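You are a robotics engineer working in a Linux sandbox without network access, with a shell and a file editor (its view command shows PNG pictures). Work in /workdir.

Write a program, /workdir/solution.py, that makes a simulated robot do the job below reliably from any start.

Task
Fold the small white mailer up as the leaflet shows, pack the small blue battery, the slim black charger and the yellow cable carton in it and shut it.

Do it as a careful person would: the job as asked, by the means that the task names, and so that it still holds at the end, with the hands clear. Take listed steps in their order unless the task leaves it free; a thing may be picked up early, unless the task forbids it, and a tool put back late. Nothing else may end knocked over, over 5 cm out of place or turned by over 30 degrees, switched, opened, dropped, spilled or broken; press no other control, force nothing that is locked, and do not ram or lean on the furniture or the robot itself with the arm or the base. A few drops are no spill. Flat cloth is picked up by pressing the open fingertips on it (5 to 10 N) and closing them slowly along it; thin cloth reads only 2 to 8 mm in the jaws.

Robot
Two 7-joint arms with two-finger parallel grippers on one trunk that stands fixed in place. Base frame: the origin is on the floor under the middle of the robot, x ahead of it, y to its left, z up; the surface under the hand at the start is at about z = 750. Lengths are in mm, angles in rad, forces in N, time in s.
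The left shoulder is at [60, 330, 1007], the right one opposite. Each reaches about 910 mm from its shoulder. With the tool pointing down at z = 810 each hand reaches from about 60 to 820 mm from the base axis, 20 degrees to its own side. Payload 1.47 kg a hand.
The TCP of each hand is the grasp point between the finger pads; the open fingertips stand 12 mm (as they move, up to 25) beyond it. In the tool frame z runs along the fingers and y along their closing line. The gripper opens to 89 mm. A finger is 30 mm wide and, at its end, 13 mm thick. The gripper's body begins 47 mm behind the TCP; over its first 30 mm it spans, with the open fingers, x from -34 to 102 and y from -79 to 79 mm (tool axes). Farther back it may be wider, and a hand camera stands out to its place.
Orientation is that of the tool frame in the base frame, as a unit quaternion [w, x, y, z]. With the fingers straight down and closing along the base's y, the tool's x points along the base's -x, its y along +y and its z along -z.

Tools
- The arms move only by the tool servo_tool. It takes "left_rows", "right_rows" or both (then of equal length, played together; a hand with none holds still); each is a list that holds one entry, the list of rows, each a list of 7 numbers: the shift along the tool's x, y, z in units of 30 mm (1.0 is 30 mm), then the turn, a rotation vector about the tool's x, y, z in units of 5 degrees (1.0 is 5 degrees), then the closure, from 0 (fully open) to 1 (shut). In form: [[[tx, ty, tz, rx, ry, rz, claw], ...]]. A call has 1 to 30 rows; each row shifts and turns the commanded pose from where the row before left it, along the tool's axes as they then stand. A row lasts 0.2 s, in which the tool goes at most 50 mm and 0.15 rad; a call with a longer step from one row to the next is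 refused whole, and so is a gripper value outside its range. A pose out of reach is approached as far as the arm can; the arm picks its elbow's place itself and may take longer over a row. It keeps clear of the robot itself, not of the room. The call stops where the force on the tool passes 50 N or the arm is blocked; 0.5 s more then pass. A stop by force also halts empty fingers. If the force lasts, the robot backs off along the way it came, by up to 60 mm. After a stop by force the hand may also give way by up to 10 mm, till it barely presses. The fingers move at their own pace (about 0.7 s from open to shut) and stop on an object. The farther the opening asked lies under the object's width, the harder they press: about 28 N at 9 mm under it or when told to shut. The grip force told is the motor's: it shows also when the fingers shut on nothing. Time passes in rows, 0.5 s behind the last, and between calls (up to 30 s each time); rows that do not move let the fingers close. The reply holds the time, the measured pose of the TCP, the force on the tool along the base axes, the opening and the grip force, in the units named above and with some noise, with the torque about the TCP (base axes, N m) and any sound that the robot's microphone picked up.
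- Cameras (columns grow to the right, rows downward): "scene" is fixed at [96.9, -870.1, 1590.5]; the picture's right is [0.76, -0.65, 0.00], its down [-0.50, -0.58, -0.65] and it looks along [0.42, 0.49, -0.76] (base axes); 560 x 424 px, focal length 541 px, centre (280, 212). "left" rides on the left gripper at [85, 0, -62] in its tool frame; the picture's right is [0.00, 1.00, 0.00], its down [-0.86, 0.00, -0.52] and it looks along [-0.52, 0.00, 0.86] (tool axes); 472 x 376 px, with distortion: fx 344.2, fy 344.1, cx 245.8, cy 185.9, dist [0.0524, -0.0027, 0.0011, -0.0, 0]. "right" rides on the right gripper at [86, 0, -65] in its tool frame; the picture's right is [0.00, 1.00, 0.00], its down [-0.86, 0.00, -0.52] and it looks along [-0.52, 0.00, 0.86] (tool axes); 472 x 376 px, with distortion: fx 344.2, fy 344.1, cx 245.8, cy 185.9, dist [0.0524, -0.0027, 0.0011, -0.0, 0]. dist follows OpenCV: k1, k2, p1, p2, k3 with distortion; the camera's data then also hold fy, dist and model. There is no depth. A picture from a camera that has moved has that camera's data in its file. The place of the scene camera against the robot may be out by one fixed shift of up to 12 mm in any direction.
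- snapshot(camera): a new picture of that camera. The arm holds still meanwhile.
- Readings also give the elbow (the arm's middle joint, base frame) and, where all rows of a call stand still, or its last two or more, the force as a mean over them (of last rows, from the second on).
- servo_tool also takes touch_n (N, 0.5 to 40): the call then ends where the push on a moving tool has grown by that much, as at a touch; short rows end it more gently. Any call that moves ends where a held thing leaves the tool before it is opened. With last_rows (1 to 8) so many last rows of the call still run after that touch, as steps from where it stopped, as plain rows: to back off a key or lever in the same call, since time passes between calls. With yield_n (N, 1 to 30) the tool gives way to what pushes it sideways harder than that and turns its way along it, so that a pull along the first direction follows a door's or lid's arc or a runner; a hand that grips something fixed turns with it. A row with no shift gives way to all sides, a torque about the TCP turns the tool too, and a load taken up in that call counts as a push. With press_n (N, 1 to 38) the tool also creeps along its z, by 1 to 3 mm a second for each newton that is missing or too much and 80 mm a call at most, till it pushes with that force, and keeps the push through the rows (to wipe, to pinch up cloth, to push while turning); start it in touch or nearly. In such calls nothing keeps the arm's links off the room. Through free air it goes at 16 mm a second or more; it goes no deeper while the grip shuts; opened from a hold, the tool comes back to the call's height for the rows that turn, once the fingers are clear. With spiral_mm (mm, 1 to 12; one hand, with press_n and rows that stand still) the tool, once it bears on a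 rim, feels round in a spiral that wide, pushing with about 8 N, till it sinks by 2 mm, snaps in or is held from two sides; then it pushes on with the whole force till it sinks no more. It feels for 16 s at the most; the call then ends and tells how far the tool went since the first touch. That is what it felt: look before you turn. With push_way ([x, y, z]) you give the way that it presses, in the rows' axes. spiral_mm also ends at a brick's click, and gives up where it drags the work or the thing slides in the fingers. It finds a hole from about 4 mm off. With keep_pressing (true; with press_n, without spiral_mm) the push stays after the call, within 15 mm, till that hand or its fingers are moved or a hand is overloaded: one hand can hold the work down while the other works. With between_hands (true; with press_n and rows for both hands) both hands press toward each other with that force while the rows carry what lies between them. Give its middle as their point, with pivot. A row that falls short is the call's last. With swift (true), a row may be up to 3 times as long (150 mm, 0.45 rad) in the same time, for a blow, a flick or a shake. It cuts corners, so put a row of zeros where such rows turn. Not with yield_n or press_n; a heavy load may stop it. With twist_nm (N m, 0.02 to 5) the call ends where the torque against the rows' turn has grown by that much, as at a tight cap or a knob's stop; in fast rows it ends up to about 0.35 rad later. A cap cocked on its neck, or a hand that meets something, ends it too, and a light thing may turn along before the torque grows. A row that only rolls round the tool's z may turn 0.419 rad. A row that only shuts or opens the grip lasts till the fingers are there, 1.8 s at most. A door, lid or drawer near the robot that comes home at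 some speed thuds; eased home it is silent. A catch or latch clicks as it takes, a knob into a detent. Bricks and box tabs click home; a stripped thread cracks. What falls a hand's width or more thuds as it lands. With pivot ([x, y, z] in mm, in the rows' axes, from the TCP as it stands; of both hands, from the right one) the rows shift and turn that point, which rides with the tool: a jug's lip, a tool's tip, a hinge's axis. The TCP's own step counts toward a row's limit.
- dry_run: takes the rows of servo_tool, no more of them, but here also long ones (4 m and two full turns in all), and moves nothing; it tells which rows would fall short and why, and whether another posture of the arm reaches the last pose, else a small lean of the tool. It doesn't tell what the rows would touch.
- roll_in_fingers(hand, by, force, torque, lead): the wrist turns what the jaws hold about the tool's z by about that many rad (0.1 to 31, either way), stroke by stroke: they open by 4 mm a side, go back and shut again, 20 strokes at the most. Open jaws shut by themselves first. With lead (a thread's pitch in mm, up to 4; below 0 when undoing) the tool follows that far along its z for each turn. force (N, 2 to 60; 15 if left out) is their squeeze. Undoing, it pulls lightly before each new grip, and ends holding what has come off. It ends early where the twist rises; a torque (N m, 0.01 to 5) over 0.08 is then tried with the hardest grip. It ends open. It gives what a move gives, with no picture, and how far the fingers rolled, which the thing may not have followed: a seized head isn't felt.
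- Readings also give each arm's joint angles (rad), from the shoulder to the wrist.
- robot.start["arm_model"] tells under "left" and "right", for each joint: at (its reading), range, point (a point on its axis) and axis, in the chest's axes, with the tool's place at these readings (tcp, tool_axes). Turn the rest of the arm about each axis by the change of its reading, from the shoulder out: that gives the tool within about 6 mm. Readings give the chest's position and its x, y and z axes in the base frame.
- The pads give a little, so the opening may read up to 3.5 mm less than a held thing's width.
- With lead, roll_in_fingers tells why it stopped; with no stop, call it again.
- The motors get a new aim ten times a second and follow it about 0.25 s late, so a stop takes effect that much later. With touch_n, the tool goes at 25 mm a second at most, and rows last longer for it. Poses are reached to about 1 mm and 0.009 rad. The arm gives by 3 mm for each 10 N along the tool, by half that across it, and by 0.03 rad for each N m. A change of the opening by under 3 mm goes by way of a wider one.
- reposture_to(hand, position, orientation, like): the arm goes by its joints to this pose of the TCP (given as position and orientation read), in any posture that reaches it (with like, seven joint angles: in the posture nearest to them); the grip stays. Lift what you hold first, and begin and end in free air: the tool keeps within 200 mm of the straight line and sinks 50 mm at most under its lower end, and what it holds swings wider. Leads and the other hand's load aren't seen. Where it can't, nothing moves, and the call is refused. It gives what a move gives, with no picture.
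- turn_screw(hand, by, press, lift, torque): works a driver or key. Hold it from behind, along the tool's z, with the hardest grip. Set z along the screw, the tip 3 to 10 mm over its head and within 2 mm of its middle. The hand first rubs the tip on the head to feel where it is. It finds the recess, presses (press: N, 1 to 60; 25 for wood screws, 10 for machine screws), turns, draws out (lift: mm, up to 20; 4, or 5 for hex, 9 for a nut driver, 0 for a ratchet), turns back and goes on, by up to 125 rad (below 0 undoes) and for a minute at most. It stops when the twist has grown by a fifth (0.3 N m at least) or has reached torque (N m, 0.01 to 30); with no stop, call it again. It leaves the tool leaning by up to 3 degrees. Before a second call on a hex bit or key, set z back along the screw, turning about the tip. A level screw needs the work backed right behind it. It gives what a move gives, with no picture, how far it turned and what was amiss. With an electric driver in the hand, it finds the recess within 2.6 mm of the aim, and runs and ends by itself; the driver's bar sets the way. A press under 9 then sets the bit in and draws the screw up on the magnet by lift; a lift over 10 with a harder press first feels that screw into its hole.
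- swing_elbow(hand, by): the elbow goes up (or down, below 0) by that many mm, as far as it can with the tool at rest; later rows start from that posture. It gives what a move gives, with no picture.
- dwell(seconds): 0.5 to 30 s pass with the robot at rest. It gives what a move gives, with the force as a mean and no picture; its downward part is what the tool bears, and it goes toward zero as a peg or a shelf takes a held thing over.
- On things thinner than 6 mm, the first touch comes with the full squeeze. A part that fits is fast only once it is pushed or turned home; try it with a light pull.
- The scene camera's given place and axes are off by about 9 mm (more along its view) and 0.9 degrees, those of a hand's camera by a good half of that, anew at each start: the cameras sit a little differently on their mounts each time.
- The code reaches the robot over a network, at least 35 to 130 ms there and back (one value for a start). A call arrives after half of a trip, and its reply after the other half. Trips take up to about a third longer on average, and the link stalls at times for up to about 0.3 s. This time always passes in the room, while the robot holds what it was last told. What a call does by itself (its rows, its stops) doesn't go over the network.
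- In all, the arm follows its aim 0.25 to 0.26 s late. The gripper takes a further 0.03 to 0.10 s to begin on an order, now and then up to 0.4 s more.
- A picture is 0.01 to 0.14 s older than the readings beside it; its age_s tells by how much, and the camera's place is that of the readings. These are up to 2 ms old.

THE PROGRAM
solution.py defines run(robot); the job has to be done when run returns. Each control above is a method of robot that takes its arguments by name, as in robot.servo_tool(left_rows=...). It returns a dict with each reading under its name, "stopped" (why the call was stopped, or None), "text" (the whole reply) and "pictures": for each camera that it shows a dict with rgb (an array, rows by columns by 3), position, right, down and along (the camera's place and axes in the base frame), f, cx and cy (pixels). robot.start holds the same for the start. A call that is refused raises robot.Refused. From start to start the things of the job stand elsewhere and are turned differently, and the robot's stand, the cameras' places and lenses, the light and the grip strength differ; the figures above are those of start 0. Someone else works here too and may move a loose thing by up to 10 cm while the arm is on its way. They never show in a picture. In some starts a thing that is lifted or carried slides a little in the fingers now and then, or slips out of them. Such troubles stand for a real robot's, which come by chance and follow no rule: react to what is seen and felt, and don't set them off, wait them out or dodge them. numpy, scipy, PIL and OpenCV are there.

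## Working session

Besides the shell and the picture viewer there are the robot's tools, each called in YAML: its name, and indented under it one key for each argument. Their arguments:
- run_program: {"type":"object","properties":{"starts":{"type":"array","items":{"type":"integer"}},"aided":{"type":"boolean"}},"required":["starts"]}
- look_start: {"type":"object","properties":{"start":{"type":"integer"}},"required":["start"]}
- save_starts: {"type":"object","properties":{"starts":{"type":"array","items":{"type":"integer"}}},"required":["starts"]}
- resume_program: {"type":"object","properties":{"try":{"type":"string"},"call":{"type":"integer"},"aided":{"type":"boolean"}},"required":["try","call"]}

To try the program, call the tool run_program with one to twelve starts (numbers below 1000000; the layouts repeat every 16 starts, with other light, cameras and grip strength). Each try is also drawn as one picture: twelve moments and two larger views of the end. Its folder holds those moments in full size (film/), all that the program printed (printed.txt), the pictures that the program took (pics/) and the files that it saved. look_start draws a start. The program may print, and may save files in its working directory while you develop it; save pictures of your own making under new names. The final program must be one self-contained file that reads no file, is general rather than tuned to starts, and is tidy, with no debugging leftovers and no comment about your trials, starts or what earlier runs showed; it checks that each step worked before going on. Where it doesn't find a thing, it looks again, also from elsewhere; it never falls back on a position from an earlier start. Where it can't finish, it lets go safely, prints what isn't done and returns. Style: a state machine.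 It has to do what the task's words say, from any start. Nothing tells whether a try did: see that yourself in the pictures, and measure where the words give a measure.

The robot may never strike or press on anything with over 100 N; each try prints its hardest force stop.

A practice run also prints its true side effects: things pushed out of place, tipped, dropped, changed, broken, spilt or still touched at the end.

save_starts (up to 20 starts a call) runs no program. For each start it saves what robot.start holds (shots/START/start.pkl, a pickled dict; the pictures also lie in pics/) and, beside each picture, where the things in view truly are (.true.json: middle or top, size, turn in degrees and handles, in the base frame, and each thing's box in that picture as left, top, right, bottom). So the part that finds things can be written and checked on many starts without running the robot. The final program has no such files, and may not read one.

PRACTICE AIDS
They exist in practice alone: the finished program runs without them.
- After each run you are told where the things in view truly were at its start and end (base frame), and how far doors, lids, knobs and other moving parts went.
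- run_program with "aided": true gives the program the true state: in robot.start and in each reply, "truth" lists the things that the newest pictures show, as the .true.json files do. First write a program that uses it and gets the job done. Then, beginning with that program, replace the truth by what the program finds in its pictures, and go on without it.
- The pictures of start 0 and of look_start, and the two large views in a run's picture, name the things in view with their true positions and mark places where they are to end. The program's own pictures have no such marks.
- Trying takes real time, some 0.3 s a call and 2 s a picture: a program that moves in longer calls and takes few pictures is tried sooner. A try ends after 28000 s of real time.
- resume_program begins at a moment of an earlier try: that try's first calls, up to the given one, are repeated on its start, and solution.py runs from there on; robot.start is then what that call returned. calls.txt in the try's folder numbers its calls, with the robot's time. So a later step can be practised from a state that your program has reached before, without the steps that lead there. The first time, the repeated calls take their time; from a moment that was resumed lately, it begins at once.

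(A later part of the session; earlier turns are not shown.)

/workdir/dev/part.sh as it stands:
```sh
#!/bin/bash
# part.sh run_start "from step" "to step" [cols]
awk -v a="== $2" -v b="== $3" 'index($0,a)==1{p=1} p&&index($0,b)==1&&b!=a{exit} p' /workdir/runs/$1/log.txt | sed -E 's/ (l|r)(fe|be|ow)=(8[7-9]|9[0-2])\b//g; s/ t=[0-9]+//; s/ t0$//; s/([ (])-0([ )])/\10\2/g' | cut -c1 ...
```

```bash
cd /workdir && wc -l dev/a_base.py dev/b_eyes.py dev/c_job.py && dev/part.sh 069_start32 go zzz 200 | head -80
```

```text
  475 dev/a_base.py
  325 dev/b_eyes.py
  976 dev/c_job.py
 1776 total
== go
   [8] look share 0.90 moved (-0.6 0.2 0.1) at [337.0, -25.0, -90.0] {'front': 86, 'back': 87, 'lid': 1} err (-0.6 0.2 0.1)
[11] pinched l(-50 -51 8)F(0 0 0)w3.1 bw=86 fw=86 liw=86 lwt=94 riw=97 M(2 1 2) y-0
[15] held l(-50 -52 8)F(-4 1 18)w3.1 r(182 -37 190)F(1 0 1) bw=86 fw=86 liw=86 lwt=94 riw=97 M(2 0 2) y0 t1
   [16] look share 0.88 moved (-1.9 1.8 0.8) at [382.0, -23.0, -89.0] {'front': 87, 'back': 87, 'lid': 2} err (-3.5 1.4 0.8)
   stands out right outer 17295 9.0 10599.0
[21] beside l(-49 -52 7)F(-5 -3 20)w3.1 r(112 -24 68)F(-1 0 -1)w79.7 fw=86 liw=86 lwt=94 riw=97 rwt=83 M(2 0 2) y0 t1
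[22] caught l(-49 -52 7)F(-4 -1 19)w3.1 r(71 -25 72)F(0 -0 0)w79.7 fw=86 liw=86 lwt=94 riw=97 rwt=83 M(2 0 2) y0 t1
[23] opened l(-50 -51 7)F(-1 4 9)w3.4 r(72 -20 66)F(2 -1 -1)w52.0 fw=86 liw=86 lwt=94 riw=97 rwt=83 M(1 1 2) y1 t1
[24] over l(-50 -52 7)F(-2 1 16)w3.4 r(67 -13 42)F(0 -1 1)w47.8 fw=85 liw=86 lwt=94 riw=97 rwt=83 M(1 0 2) y1
[25] low l(-50 -52 7)F(-3 0 14)w2.7 r(71 -12 9)F(0 0 0)w41.1 fw=85 liw=86 lwt=94 riw=97 rwt=82 M(1 0 2) y1
[27] squeezed l(-50 -52 6)F(-4 -1 17)w2.7 r(86 -12 10)F(4 -1 9)w9.6 fw=85 liw=86 lwt=94 riw=98 rwt=82 M(1 0 1) y1 t0 tabl(80.6 0.2) tabr(81.9 1.4)
[28] sq eased l(-50 -52 7)F(-3 1 14)w2.7 r(86 -12 5)F(2 0 0)w9.9 fw=85 liw=86 lwt=94 riw=97 rwt=82 M(1 0 2) y0 t0 tabl(80.6 0.2) tabr(81.2 1.4)
[30] squeezed l(-50 -52 6)F(0 1 13)w2.7 r(86 -12 10)F(4 -4 9)w9.7 fw=85 liw=86 lwt=94 riw=98 rwt=82 M(1 0 1) y0 t0 tabl(80.6 0.2) tabr(81.9 1.4)
[31] sq eased l(-50 -53 6)F(-2 1 13)w2.7 r(86 -12 6)F(2 0 -1)w10.1 fw=85 liw=86 lwt=94 riw=97 rwt=82 M(1 -1 2) y0 t0 tabl(80.6 0.2) tabr(81.1 1.5)
[33] squeezed l(-50 -53 6)F(-3 1 12)w2.7 r(86 -12 9)F(4 -2 6)w9.5 fw=85 liw=86 lwt=94 riw=98 rwt=82 M(1 -1 1) y0 t0 tabl(80.6 0.2) tabr(81.9 1.4)
[34] sq eased l(-50 -53 6)F(-2 1 12)w2.7 r(86 -12 6)F(1 0 0)w9.5 fw=85 liw=86 lwt=94 riw=98 rwt=82 M(1 -1 2) y0 t0 tabl(80.6 0.2) tabr(81.5 1.5)
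[38] press l(-50 -53 6)F(-1 0 14)w2.7 r(85 -7 67)F(0 -1 2) fw=85 liw=86 lwt=94 riw=97 rwt=82 M(2 -1 1) y0 t0 tabl(80.6 0.2) tabr(80.7 1.5)
[39] press l(-50 -53 6)F(-2 1 11)w2.7 r(84 -8 66)F(1 -4 8) fw=85 liw=86 lwt=94 riw=94 rwt=85 M(2 -1 1) y0 t0 tabl(80.6 0.2) tabr(80.6 1.1)
[40] press l(-49 -53 6)F(-2 0 12)w2.7 r(84 -7 65)F(0 -5 16) fw=85 liw=86 lwt=94 riw=85 rwt=94 M(2 -1 1) y0 t0 tabl(80.6 0.2) tabr(80.6 -0.0)
```

```bash
cd /workdir && sed -n 1,500p dev/c_job.py
```

```text
# ---------------------------------------------------------------- the job

# Fingers astride the front wall: on which half, where along it and how low, the camera's azimuth,
# and how far the hand leans outwards and forwards.
Stance = namedtuple('Stance', 'side u z camera out tilt')
# How the flat blank is tackled: the hand that lifts and on which half, the azimuth that the other
# hand leans to, the lifting hand's camera azimuth and lean forwards and outwards, and its camera's
# azimuth for the pinch.
Plan = namedtuple('Plan', 'worker side azimuth lift pinch')
LIFTS = (90, 18, 0), (90, 18, 15), (270, 18, 0), (270, 6, 0), (270, 6, 15)
Hold = namedtuple('Hold', 'hand stance anchor')

SQUARE = -90.                        # the mailer's yaw with the lid away from the robot
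OVER_LID = 245.
ON_FLOOR, ON_BACK_WALL = (-8., 24.), (-45., 84.)   # where the holding hand presses
FROM_BESIDE = viewing((55, -45, 30), grip(175, 0, 62), 320)
SIDE_VIEW_ERROR = 1.8                # from there the mailer seems that much further off than it is


def jaws(stance, width, up=0., v=0., rows=1):
    tilt = rot(X, stance.tilt)
    point = vec(0, -CREASE, up) + tilt @ vec(stance.u, v, stance.z)
    return mirrored(tip_at(point, tilt @ grip(stance.camera, 0, stance.out), width, rows), stance.side)


def holding(spot, azimuth, z):
    """Shut fingers that lean away from the other hand, with their lowest edge over a spot."""
    return corner((*spot, z), grip(azimuth, azimuth, 25), -Z)


def on_front_wall(lift, angle, radius):
    """Shut fingers against the outside of the front wall."""
    def wall(radius):
        return vec(np.interp(angle, (21, 90), (24, 50)), -CREASE, CARD / 2) + rot(X, -angle) @ vec(0, -radius, -CARD / 2)

    camera, forwards, outwards = lift
    R = rot(Y, outwards) @ grip(camera, 270, forwards)
    point = wall(radius) if angle > 72 else wall(WALL) + R[:, 2] * min(WALL - radius, wall(WALL)[2] - 12)
    return corner(point, R, Y)


def behind_panel(R, hinge, azimuth, back, radius, clear=0.):
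    """Shut fingers against the outside of an upright panel that points from `hinge` towards `azimuth`."""
    normal = flat(azimuth + 90 * back)
    half = TIP[0] * abs(R[:, 0] @ normal) + TIP[1] * abs(R[:, 1] @ normal)
    return tip_at(vec(*hinge) + radius * flat(azimuth) + (CARD / 2 + half + clear) * normal, R)


def from_the_side(azimuth, lean=69., roll=0.):
    """A nearly level hand with its camera up."""
    return grip(180 + azimuth + roll, azimuth, lean)


def behind_front_ear(angle, out=0., clear=0.):
    R = from_the_side(np.interp(angle, (60, 140), (20, -3)), 65, np.interp(angle, (60, 140), (0, -14)))
    hinge = 84.7 + out, -CREASE - np.interp(angle, (160, 174), (0, 2.5)), 26
    return behind_panel(R, hinge, angle, -1, np.interp(angle, (110, 160), (32, 24)), clear)


def behind_back_ear(angle, out=0., clear=0.):
    R, give = from_the_side(np.interp(angle, (30, 90), (-22, -10))), np.interp(angle, (110, 150, 174), (0, 7, 12))
    hinge = 84.7 + out, CREASE + give, np.interp(angle, (30, 90), (30, 26))
    return behind_panel(R, hinge, -angle, 1, np.interp(angle, (50, 90), (38, 33)), clear)


def behind_wing(angle, out=0., clear=0.):
    R, v = from_the_side(np.interp(angle, (30, 90), (-22, -10))), np.interp(angle, (0, 70, 110, 150, 174), (56, 50, 54, 62, 68))
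    return behind_panel(R, (77.3 + out, v, 100), -angle, 1, 36, clear)


def over_side(u, z, lean, width=0., rows=1, camera=None):
    """Fingers across a side wall, with the edge of the inner pad at u and z."""
    R = grip(camera or np.interp(lean, (8, 24), (270, 252)), 0, lean)
    return tip_at(vec(u, -12, z) + R[:, 1] * math.copysign(width / 2, R[0, 1]), R, width, rows)


def on_lid(lid, flap, along, outside=0.):
    """A point of the lid (along < 0) or of the flap, counted from their crease."""
    return vec(0, 55, 64) + rot(X, lid) @ (LID * Z) + rot(X, lid + flap * (along > 0)) @ vec(0, outside, along)


def descent(way):
    """Two poses on the way down to a thing: one higher than the lid, and one from which the camera sees the thing well."""
    near = drawn_back(way, 130)._replace(claw=min(way.claw, claw_for(70)))
    return moved(near, 0, 0, OVER_LID + 15 - near.p[2]), near


def gap(one, other):
    """The free space between two arms, each given by its elbow, its last two joints and its tool."""
    one, other = (np.linspace(arm[:2], arm[1:3], 6).reshape(-1, 3) for arm in (one, other))
    return np.linalg.norm(one[:, None] - other, axis=2).min() - 115


def tightness(*margins):
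    return sum(max(0, 40 - margin) ** 2 for margin in margins)


def clearance(p, R, width, obstacles):
    """How far a hand keeps from some cuboids, each a frame and two corners."""
    balls = np.array([(0, side * y, z, radius) for side in (-1, 1) for y, z, radius in (
        (width / 2 + 3, 10, 12), (width / 2 + 16, -28, 13), (62, -60, 17), (62, -85, 16))]
        + [(0, 0, -85, 42), (-38, 0, -105, 22), (0, 0, -150, 48), (0, 0, -215, 48), (85, 0, -68, 21), (65, 0, -112, 18)])
    centres = p + balls[:, :3] @ R.T
    return min((np.linalg.norm(frame.local(centres) - np.clip(frame.local(centres), low, high), axis=1) - balls[:, 3]).min()
               for frame, low, high in obstacles)


class Job:
    """The steps of the job.  Each raises Trouble if it did not work, and can then be begun again."""

    def __init__(self, robot):
        self.robot = robot
        self.hands = Hands(robot)
        self.eyes = Eyes(robot)
        self.angles = {}     # the creases as they are believed to stand
        self.edge = None     # the x of the table's front edge
        self.home = None     # the place near that edge where the mailer is worked on
        self.held = None     # the hand on the front wall
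        self.loose = {}      # where the things lie that are not packed yet
        self.packed = {}     # where the others lie in the mailer
        self.fence = {}      # the y up to which the table beside a thing is sure to be free
        self.lost = False    # whether the mailer has to be searched for
        self.surveyed = False   # whether that has just been done

    # ------------------------------------------------------------ small moves

    def own(self, hand, *ways, **options):
        """Plays ways that are written for the right hand."""
        return self.hands.move(hand, *(mirrored(way, SIDE[hand]) for way in ways), **options)

    def travel(self, ways):
        self.hands.travel({hand: [mirrored(way, SIDE[hand]) for way in path] for hand, path in ways.items()})

    def within(self, frame, way):
        """A way that is given in another frame."""
        own = self.hands.frame
        return way._replace(p=own.local(frame.world(way.p)), R=own.axes.T @ frame.axes @ way.R)

    def ease(self, hand, frame, way):
        return self.hands.arm[hand].ease(frame.world(way.p), frame.axes @ way.R)

    def land(self, hand, way, force, above=8., below=8.):
        """Comes down until the fingers touch, which they should do at `way`, and presses."""
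        self.hands.move(hand, moved(way, 0, 0, above))
        if not self.hands.move(hand, moved(way, 0, 0, -below), step=2, touch_n=2.5):
            raise Trouble('there was nothing under the fingers')
        self.hands.press(hand, force)

    def withdraw(self):
        """Lets go of the mailer and takes both hands up."""
        self.release()
        hands = self.hands
        for hand in HANDS:
            if hands.tip(hand)[2] < OVER_LID - 20:
                way = hands.unloaded(hand, rows=4)
                if hands.width(hand) > 1:
                    way = way._replace(claw=claw_for(min(hands.width(hand) + 16, FULL_OPENING)))
                hands.move(hand, way)
                back = drawn_back(slow(way, 1), 70)
                hands.travel({hand: [back, moved(back, 0, 0, max(0., OVER_LID - back.p[2]))]})

    # ------------------------------------------------------------ looking

    def look(self, hand):
        """Finds the mailer anew near where it was.  Returns the picture, and how far it has moved in mm."""
        view, before = self.eyes.view(hand), self.hands.frame
        place, angles, share = self.eyes.fit([view], before, self.angles)
        self.hands.seen(place, angles, share, before); self.hands.keep('look', [view], frame=tuple(before), angles=self.angles, held=bool(self.held)) #D
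        certain, self.surveyed = self.held or self.surveyed, False
        if share < (0.4 if certain else 0.7):
            self.lost = True
            raise Trouble('the mailer is not where it was')
        shift = before.local(place.origin)
        if self.held:   # the fingers tell the rest better than the camera does
            if abs(shift[1]) > 10 or abs(wrap(place.yaw - before.yaw)) > 8:
                raise Trouble('the mailer has slid in the fingers')
            along = (shift[0] + SIDE[hand] * SIDE_VIEW_ERROR) * X
            place = Frame(*before.world(along)[:2], before.yaw)
            self.held = self.held._replace(anchor=self.held.anchor - along)
        self.hands.frame = place
        if not self.angles.get('left outer'):   # after that the walls stand firm
            self.angles = angles
        return view, norm(shift) + 1.5 * abs(wrap(place.yaw - before.yaw))

    def views_from(self, poses):
        """Pictures from poses in the base frame."""
        self.hands.travel({hand: [self.within(BASE, way)] for hand, way in poses.items()})
        return [self.eyes.view(hand) for hand in poses]

    def survey(self):
        """Looks over the table from above, finds the mailer and the table's edge, and calibrates the cameras."""
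        first = self.edge is None
        views = [self.eyes.view(hand, self.robot.start) for hand in HANDS] if first else []
        for count, (x, y, z, camera, lean) in enumerate(
                ((360, 130, 400, 180, 20), (480, 220, 330, 120, 0), (520, 110, 380, 180, 18), (400, 250, 400, 150, 0))):
            views += self.views_from({hand: tip_at((x, -side * y, z), grip(180 + side * (180 - camera), 0, lean), FULL_OPENING)
                                      for hand, side in SIDE.items()})
            if not count:
                continue
            near = None if first or count == 3 else self.hands.frame
            place, angles, share = self.eyes.find_mailer(views[-4:], self.angles, near)
            if first:
                place, angles, share = self.eyes.fit(views, place, angles, calibrate=True)
                self.edge = self.eyes.table_edge(views, place.x - 80)
            self.hands.keep('survey', views, frame=tuple(place), angles=self.angles) #D
            self.hands.seen(place, angles, share, place); log('edge', self.edge, {h: np.round(m, 1).tolist() for h, m in self.eyes.mount.items()}) #D
            if share > 0.68 and self.edge:
                self.hands.frame, self.angles, self.lost, self.surveyed = place, angles, False, True
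                x = max(self.edge + 70, 350.)
                self.home = self.home or Frame(x, np.clip(place.y - 20, np.interp(x, (400, 460), (-45, 25)), 90), SQUARE)
                return
            views = views[-2:]
        self.edge = None if first else self.edge
        raise Trouble('the mailer is not to be seen')

    # ------------------------------------------------------------ holding the front wall

    def pinch(self, hand, stance):
        closing = ((42, -8), (30, -7), (20, -6), (12, -4), (6, -1.5), (0, 0), (0, 0), (0, 0), (0, 0))
        self.hands.move(hand, jaws(stance, 42, 100 - stance.z, -8), jaws(stance, 42, 76 - stance.z, -8))
        if self.hands.move(hand, jaws(stance, 42, 52 - stance.z, -8), step=5, touch_n=5):
            raise Trouble('the fingers met the top of the front wall')
        self.hands.move(hand, *(jaws(stance, width, 0, v) for width, v in closing))
        self.held = Hold(hand, stance, vec(self.hands.tip(hand)[0], -CREASE - stance.z * sind(stance.tilt), 0))
        self.angles['front'] = 90. - stance.tilt
        self.hands.say('pinched', [hand], fw=90 - stance.tilt) #D
        self.check_hold()

    def check_hold(self):
        if not 1.2 < self.hands.width(self.held.hand) < 6:
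            raise Trouble('the front wall is not in the fingers')

    def follow(self):
        """Moves the mailer's frame along with the fingers that hold it."""
        frame = self.hands.frame
        x, y, _ = frame.world(self.hands.tip(self.held.hand) - self.held.anchor)
        self.hands.frame = Frame(x, y, frame.yaw)

    def release(self):
        if not self.held:
            return
        self.follow()
        (hand, stance, _), self.held = self.held, None
        up = self.hands.tip(hand)[2] - stance.z + 1
        opening = ((8, -2), (16, -5), (28, -7), (42, -8), (42, -8))
        self.hands.move(hand, jaws(stance, 0, up, rows=2), *(jaws(stance, width, up, v) for width, v in opening),
                        jaws(stance, 42, 100 - stance.z, -8))
        self.angles['front'] = 86. if self.angles.get('left outer') else 76.
        self.hands.say('released', [hand]) #D

    def hold(self, hand, low):
        """The hand clamps the front wall, brings the mailer before the other hand and holds it down.

        A `low` hold reaches to the floor and has its camera outwards, clear of a hand over the side wall.
        Returns the other hand's picture.
        """
        hands, worker = self.hands, OTHER[hand]
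        stance = Stance(SIDE[hand], 50, 8.5, 0, 7, 4) if low else Stance(SIDE[hand], 40, 30, 180, 0, 5)
        inward, outward = FROM_BESIDE, viewing((50, -20, 20), grip(350, 0, 7), 320)
        if not self.held or self.held[:2] != (hand, stance):
            self.release()
            self.travel({worker: self.by_way_of_side(worker, FROM_BESIDE),
                         hand: self.by_way_of_side(hand, outward if low else inward)})
            self.look(hand)
            self.pinch(hand, stance)
        place, frame = self.home, hands.frame
        if norm(place.origin - frame.origin) > 15 or frame.x < 370 or abs(wrap(place.yaw - frame.yaw)) > 6:
            way = hands.unloaded(hand, 8 * Z, rows=2)
            hands.move(hand, way, self.within(place, way), self.within(place, moved(way, 0, 0, -8)), step=30, turn=0.06)
            hands.frame = place
            self.check_hold()
        hands.press(hand, 14)
        self.follow()
        self.travel({worker: [inward]})
        hands.say('held') #D
        return self.look(worker)[0]

    def by_way_of_side(self, hand, way):
        """A path that does any large roll beside the mailer."""
        up = mirrored(self.hands.risen(hand, 150), SIDE[hand])
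        camera, goal = lean_and_camera(up.R)[1], lean_and_camera(way.R)[1]
        if abs(wrap(goal - camera)) < 50:
            return [up, way]
        return [up, tip_at((160, -30, 175), grip(camera)), tip_at((170, -20, 175), grip(goal)), way]

    # ------------------------------------------------------------ front and back wall

    def carry_path(self):
        """The places on the way to the work place: the blank is turned near the table's edge, where there is room."""
        start, goal = self.hands.frame, self.home
        turn = wrap(goal.yaw - start.yaw)
        if abs(turn) < 45:
            return [Frame(*(vec(*start) + t * vec(goal.x - start.x, goal.y - start.y, turn))) for t in (0, 0.5, 1)]
        return [start] + [Frame(max(goal.x, 400.), goal.y + math.copysign(20, turn), start.yaw + t * turn)
                          for t in np.linspace(0, 1, 2 + int(abs(turn) / 18))] + [goal]

    def plan(self):
        """Shares out the work on the flat blank so that the arms keep clear of their limits and of each other."""
        frame, options = self.hands.frame, []

        def trial(hand, side, *ways):
            tried = [self.ease(hand, frame, mirrored(way, side)) for way in ways]
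            return min(ease for ease, _ in tried), [arm for _, arm in tried]

        for worker, side in itertools.product(HANDS, (-1, 1)):
            holds = {azimuth: trial(OTHER[worker], side, holding(ON_FLOOR, azimuth, 0), holding(ON_BACK_WALL, azimuth, 0))
                     for azimuth in (95, 110, 130, 150)}
            lifts = {lift: trial(worker, side, corner((22, -118, 0), grip(lift[0]), Y), on_front_wall(lift, 21, 48),
                                 on_front_wall(lift, 140, 55)) for lift in LIFTS}
            for pinch in (0, 180):
                way = jaws(Stance(1, 50, 7, pinch, 0, 0), 0)
                pinching = trial(worker, side, way, moved(way, 0, 43, 83))
                carrying = min(self.ease(worker, place, mirrored(self.aloft(way), side))[0] for place in self.carry_path())
                for (azimuth, hold), (lift, lifting) in itertools.product(holds.items(), lifts.items()):
                    margins = (hold[0], lifting[0], pinching[0], carrying, gap(hold[1][1], pinching[1][1]),
                               min(gap(hold[1][0], arm) for arm in lifting[1]))
                    unusual = 2 * (side != SIDE[worker]) + LIFTS.index(lift) + abs(azimuth - 110) / 20
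                    options.append((tightness(*margins) + 100 * unusual, Plan(worker, side, azimuth, lift, pinch)))
                    self.dbg = getattr(self, 'dbg', {}); self.dbg[options[-1]] = np.round(margins) #D
        log('plan', min(options)[1], self.dbg[min(options)]) #D
        return min(options)[1]

    @staticmethod
    def aloft(way):
        """The pinching hand's pose for carrying, tipped so that the blank does not droop."""
        return moved(turned(way, vec(0, -CREASE, 0), rot(X, 16)), 0, 0, 48)

    def over_blank(self, plan, spot, target, camera):
        """Takes one hand over the spot that it is to hold, and the other to where it sees the target best."""
        hands, holder, frame = self.hands, OTHER[plan.worker], self.hands.frame
        hold = mirrored(holding(spot, plan.azimuth, 25), plan.side)
        above = hands.in_reach(holder, drawn_back(hold, 110))
        arms = [self.ease(holder, frame, way)[1] for way in (hold, above)]

        def cost(way):
            ease, arm = self.ease(plan.worker, frame, way)
            return tightness(ease, *(gap(arm, other) - 20 for other in arms)) + 5000 * (1 + (way.R @ GAZE)[2])

        views = [hands.in_reach(plan.worker, mirrored(viewing(target, grip(camera, *lean), 300), plan.side))
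                 for lean in [(0, 0)] + [(azimuth, 20) for azimuth in range(camera + 90, camera + 271, 45)]]
        hands.travel({holder: [above], plan.worker: [min(views, key=cost)]})

    def approach_blank(self, plan, spot, target):
        """One hand presses the blank down at a spot, and the other looks whether it is still there."""
        hands, holder = self.hands, OTHER[plan.worker]
        self.over_blank(plan, spot, target, plan.lift[0])
        self.look(plan.worker)
        hands.move(holder, mirrored(holding(spot, plan.azimuth, 30), plan.side))
        self.land(holder, mirrored(holding(spot, plan.azimuth, CARD), plan.side), 30, above=14)
        hands.say('held') #D
        if self.look(plan.worker)[1] > 12:
            raise Trouble('the blank has been moved')

    def lever(self, plan):
        """Pushes on the front wall's edge and lifts it by friction.  Returns the angle that it reached."""
        hands, worker, holder, push = self.hands, plan.worker, OTHER[plan.worker], 14.
        way = mirrored(corner((22, -CREASE - WALL - 4, 0), grip(plan.lift[0]), Y), plan.side)
        hands.move(worker, moved(way, 0, -4, 45), moved(way, 0, 0, 18), moved(way, 0, 0, 5), slow(moved(way, 0, 0, -0.6), 2))
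        for _ in range(8):
            height = hands.tip(worker)[2]
            lift = 0.7 if hands.force(worker)[2] > 2.5 else 0.3 - height if height > 0.5 else 0.
            hands.go({worker: [hands.aim(worker, (0, 3.5, lift), rows=2)],
                      holder: [hands.bearing(holder, vec(0, 3 - 0.4 * hands.force(worker)[1], 32))]})
            hands.say('push') #D
            if hands.mock: return 50. #D
            if -hands.force(worker)[1] > 0.7 * push:
                break
        else:
            return 0.
        start, angle = hands.tip(worker), 0.
        for count in range(14):
            out, further = rot(X, -angle) @ -Y, rot(X, -angle - min(4 + 3.5 * count, 12, 52 - angle)) @ -Y
            shift = (WALL - push / 1.6) * (further - out) - out * np.clip((push - hands.force(worker) @ out) / 2, -3, 4)
            hands.move(worker, hands.aim(worker, shift, rows=3))
            hands.say('up', [worker]) #D
            if hands.force(worker) @ out < push / 4:
                break
            _, forward, up = hands.tip(worker) - start
            angle = heading((WALL - forward, up))
            if angle > 48:
                break
        return angle

    def fold_front_wall(self):
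        hands, plan = self.hands, self.plan()
        worker, holder = plan.worker, OTHER[plan.worker]
        self.approach_blank(plan, ON_FLOOR, (10, -70, 0))
        if self.angles.get('front', 0.) < 15:
            angle = self.lever(plan)
            self.angles['front'] = max(0., 0.585 * (angle - 14))
            hands.move(worker, hands.aim(worker, (0, -25, 12), rows=2))
            if angle < 38:
                raise Trouble('the front wall slipped off the fingers')
        path = [mirrored(on_front_wall(plan.lift, angle, np.interp(angle, (72, 130), (46, 55))), plan.side)
                for angle in np.linspace(21, 130, 14)]
        hands.move(worker, moved(path[0], 0, -12, 30), moved(path[0], 0, -12, 0))
        hands.say('behind', fw=21) #D
        hands.move(worker, *path)
        hands.say('over', fw=130) #D
        for down in (12, 6, 5, 5):
            hands.move(worker, hands.aim(worker, (0, 1, -down), rows=3))
            hands.say('down', fw=146) #D
            if hands.force(worker)[2] > 19:
                break
        pressed = hands.force(worker)[2]
        hands.move(worker, slow(path[-1], 2), path[-4], path[-7], path[-9], moved(path[-9], 0, -10, 42))
        hands.move(holder, hands.unloaded(holder, 3 * Z, rows=4), drawn_back(hands.unloaded(holder, 20 * Z), 60))
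        hands.say('rest', fw=80) #D
        if pressed < 5 and not hands.mock:
            raise Trouble('the front wall was not under the fingers')
        self.angles['front'] = 74.

    def take_blank(self, plan):
        stance = Stance(plan.side, 50, 7, plan.pinch, 0, 0)
        if not self.held:
            self.over_blank(plan, ON_BACK_WALL, (20, -10, 10), plan.pinch)
            self.look(plan.worker)
            self.pinch(plan.worker, stance)

    def break_back_crease(self):
        """Lifts the floor by the front wall while the back wall is held down, so that the lid will stand off the table."""
        hands, plan = self.hands, self.plan()
        worker, holder = plan.worker, OTHER[plan.worker]
        self.take_blank(plan)
        hands.move(holder, mirrored(holding(ON_BACK_WALL, plan.azimuth, 25), plan.side))
        self.land(holder, mirrored(holding(ON_BACK_WALL, plan.azimuth, CARD), plan.side), 25)
        way = hands.aim(worker)
        arc = {angle: moved(way, 0, 2 * CREASE * (1 - cosd(angle)), 2 * CREASE * sind(angle)) for angle in range(55)}
        hands.move(worker, *(arc[angle] for angle in (5, 11, 17, 23, 29, 35, 42, 48, 54, 54)))
        hands.say('reverse') #D
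        self.check_hold()
        hands.move(worker, *(arc[angle] for angle in (45, 36, 28, 20)))
        hands.go({holder: [hands.aim(holder, 20 * Z, rows=3), hands.in_reach(holder, drawn_back(hands.aim(holder, 60 * Z), 100))],
                  worker: [slow(arc[20], 3), slow(arc[0], 2)]})
        hands.say('let go', bw=19) #D
        self.angles['back'] = 19.

    def carry(self):
        """Carries the blank by its front wall to where both hands reach all of it."""
        hands = self.hands
        if not self.held:
            self.take_blank(self.plan())
        worker, path = self.held.hand, self.carry_path()
        aside = mirrored(tip_at((260, 30, 230), grip(10)), SIDE[OTHER[worker]])
        hands.travel({OTHER[worker]: [hands.risen(OTHER[worker], 200), self.within(self.home, aside)]})
        way = hands.aim(worker)
        hands.move(worker, slow(self.aloft(way), 4))
        hands.say('lifted', [worker]) #D
        for place in path[1:]:
            hands.frame = place
            hands.move(worker, self.aloft(way), step=25, turn=0.08)
            self.check_hold()
        hands.move(worker, slow(way, 5))
        hands.say('carried', [worker]) #D
        self.release()
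        self.angles['tipped'] = 15.

    def fold_back_wall(self):
        """The left hand lifts the lid by its end and folds the back wall over while the right holds the blank down."""
        hands = self.hands
        hold = holding((170, 0), 0, CARD)

        def at(angle, radius, back=0.):
            def wall(radius):
                return vec(-10, CREASE + back, CARD / 2) + rot(X, angle) @ vec(0, radius, -CARD / 2)
            R = rot(X, np.interp(angle, (22, 70), (12, 0))) @ grip(90, 0, 15)
            return corner(wall(radius) if angle > 90 else wall(217) - (217 - radius) * Z, R, -Y)

        self.travel({RIGHT: self.by_way_of_side(RIGHT, drawn_back(hold, 150)),
                     LEFT: self.by_way_of_side(LEFT, viewing((0, 40, 10), grip(10, 0, 0), 340))})
        self.look(LEFT)
        if norm(hands.frame.origin - self.home.origin) > 35 or abs(wrap(hands.frame.yaw - SQUARE)) > 12:
            raise Trouble('the blank is not at the work place', back_to='carry the blank')
        hands.move(RIGHT, moved(hold, 0, 0, 25))
        self.land(RIGHT, hold, 28)
        self.angles['tipped'] = 0.
        if self.look(LEFT)[1] > 12:
            raise Trouble('the blank has been moved')
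        if self.angles['back'] < 11:
            raise Trouble('the lid lies on the table', back_to='break the back crease')
        start = self.angles['back'] + 3
        first = at(start, 190, 22)
        self.travel({LEFT: [moved(first, 0, 0, 120)]})
        self.own(LEFT, first)
        hands.say('behind') #D
        up = [at(angle, 190) for angle in np.linspace(start, 118, 17)]
        down = [at(*point) for point in ((124, 175), (128, 150), (131, 125), (132, 100), (132, 78), (132, 55))]
        self.own(LEFT, *up)
        hands.say('118', bw=118) #D
        self.own(LEFT, *down)
        hands.say('132', bw=132) #D
        for angle in (143, 150, 156, 161, 165, 169, 173, 177):
            self.own(LEFT, slow(at(angle, 56), 3))
            _, v, z = hands.tip(LEFT)
            hands.say('down', bw=150) #D
            if hands.force(LEFT)[2] > 27 or heading((CREASE - v + TIP[0], z - 5)) < 23:
                break
        self.own(LEFT, slow(down[-1], 2), *down[-2::-1], up[-1])
```

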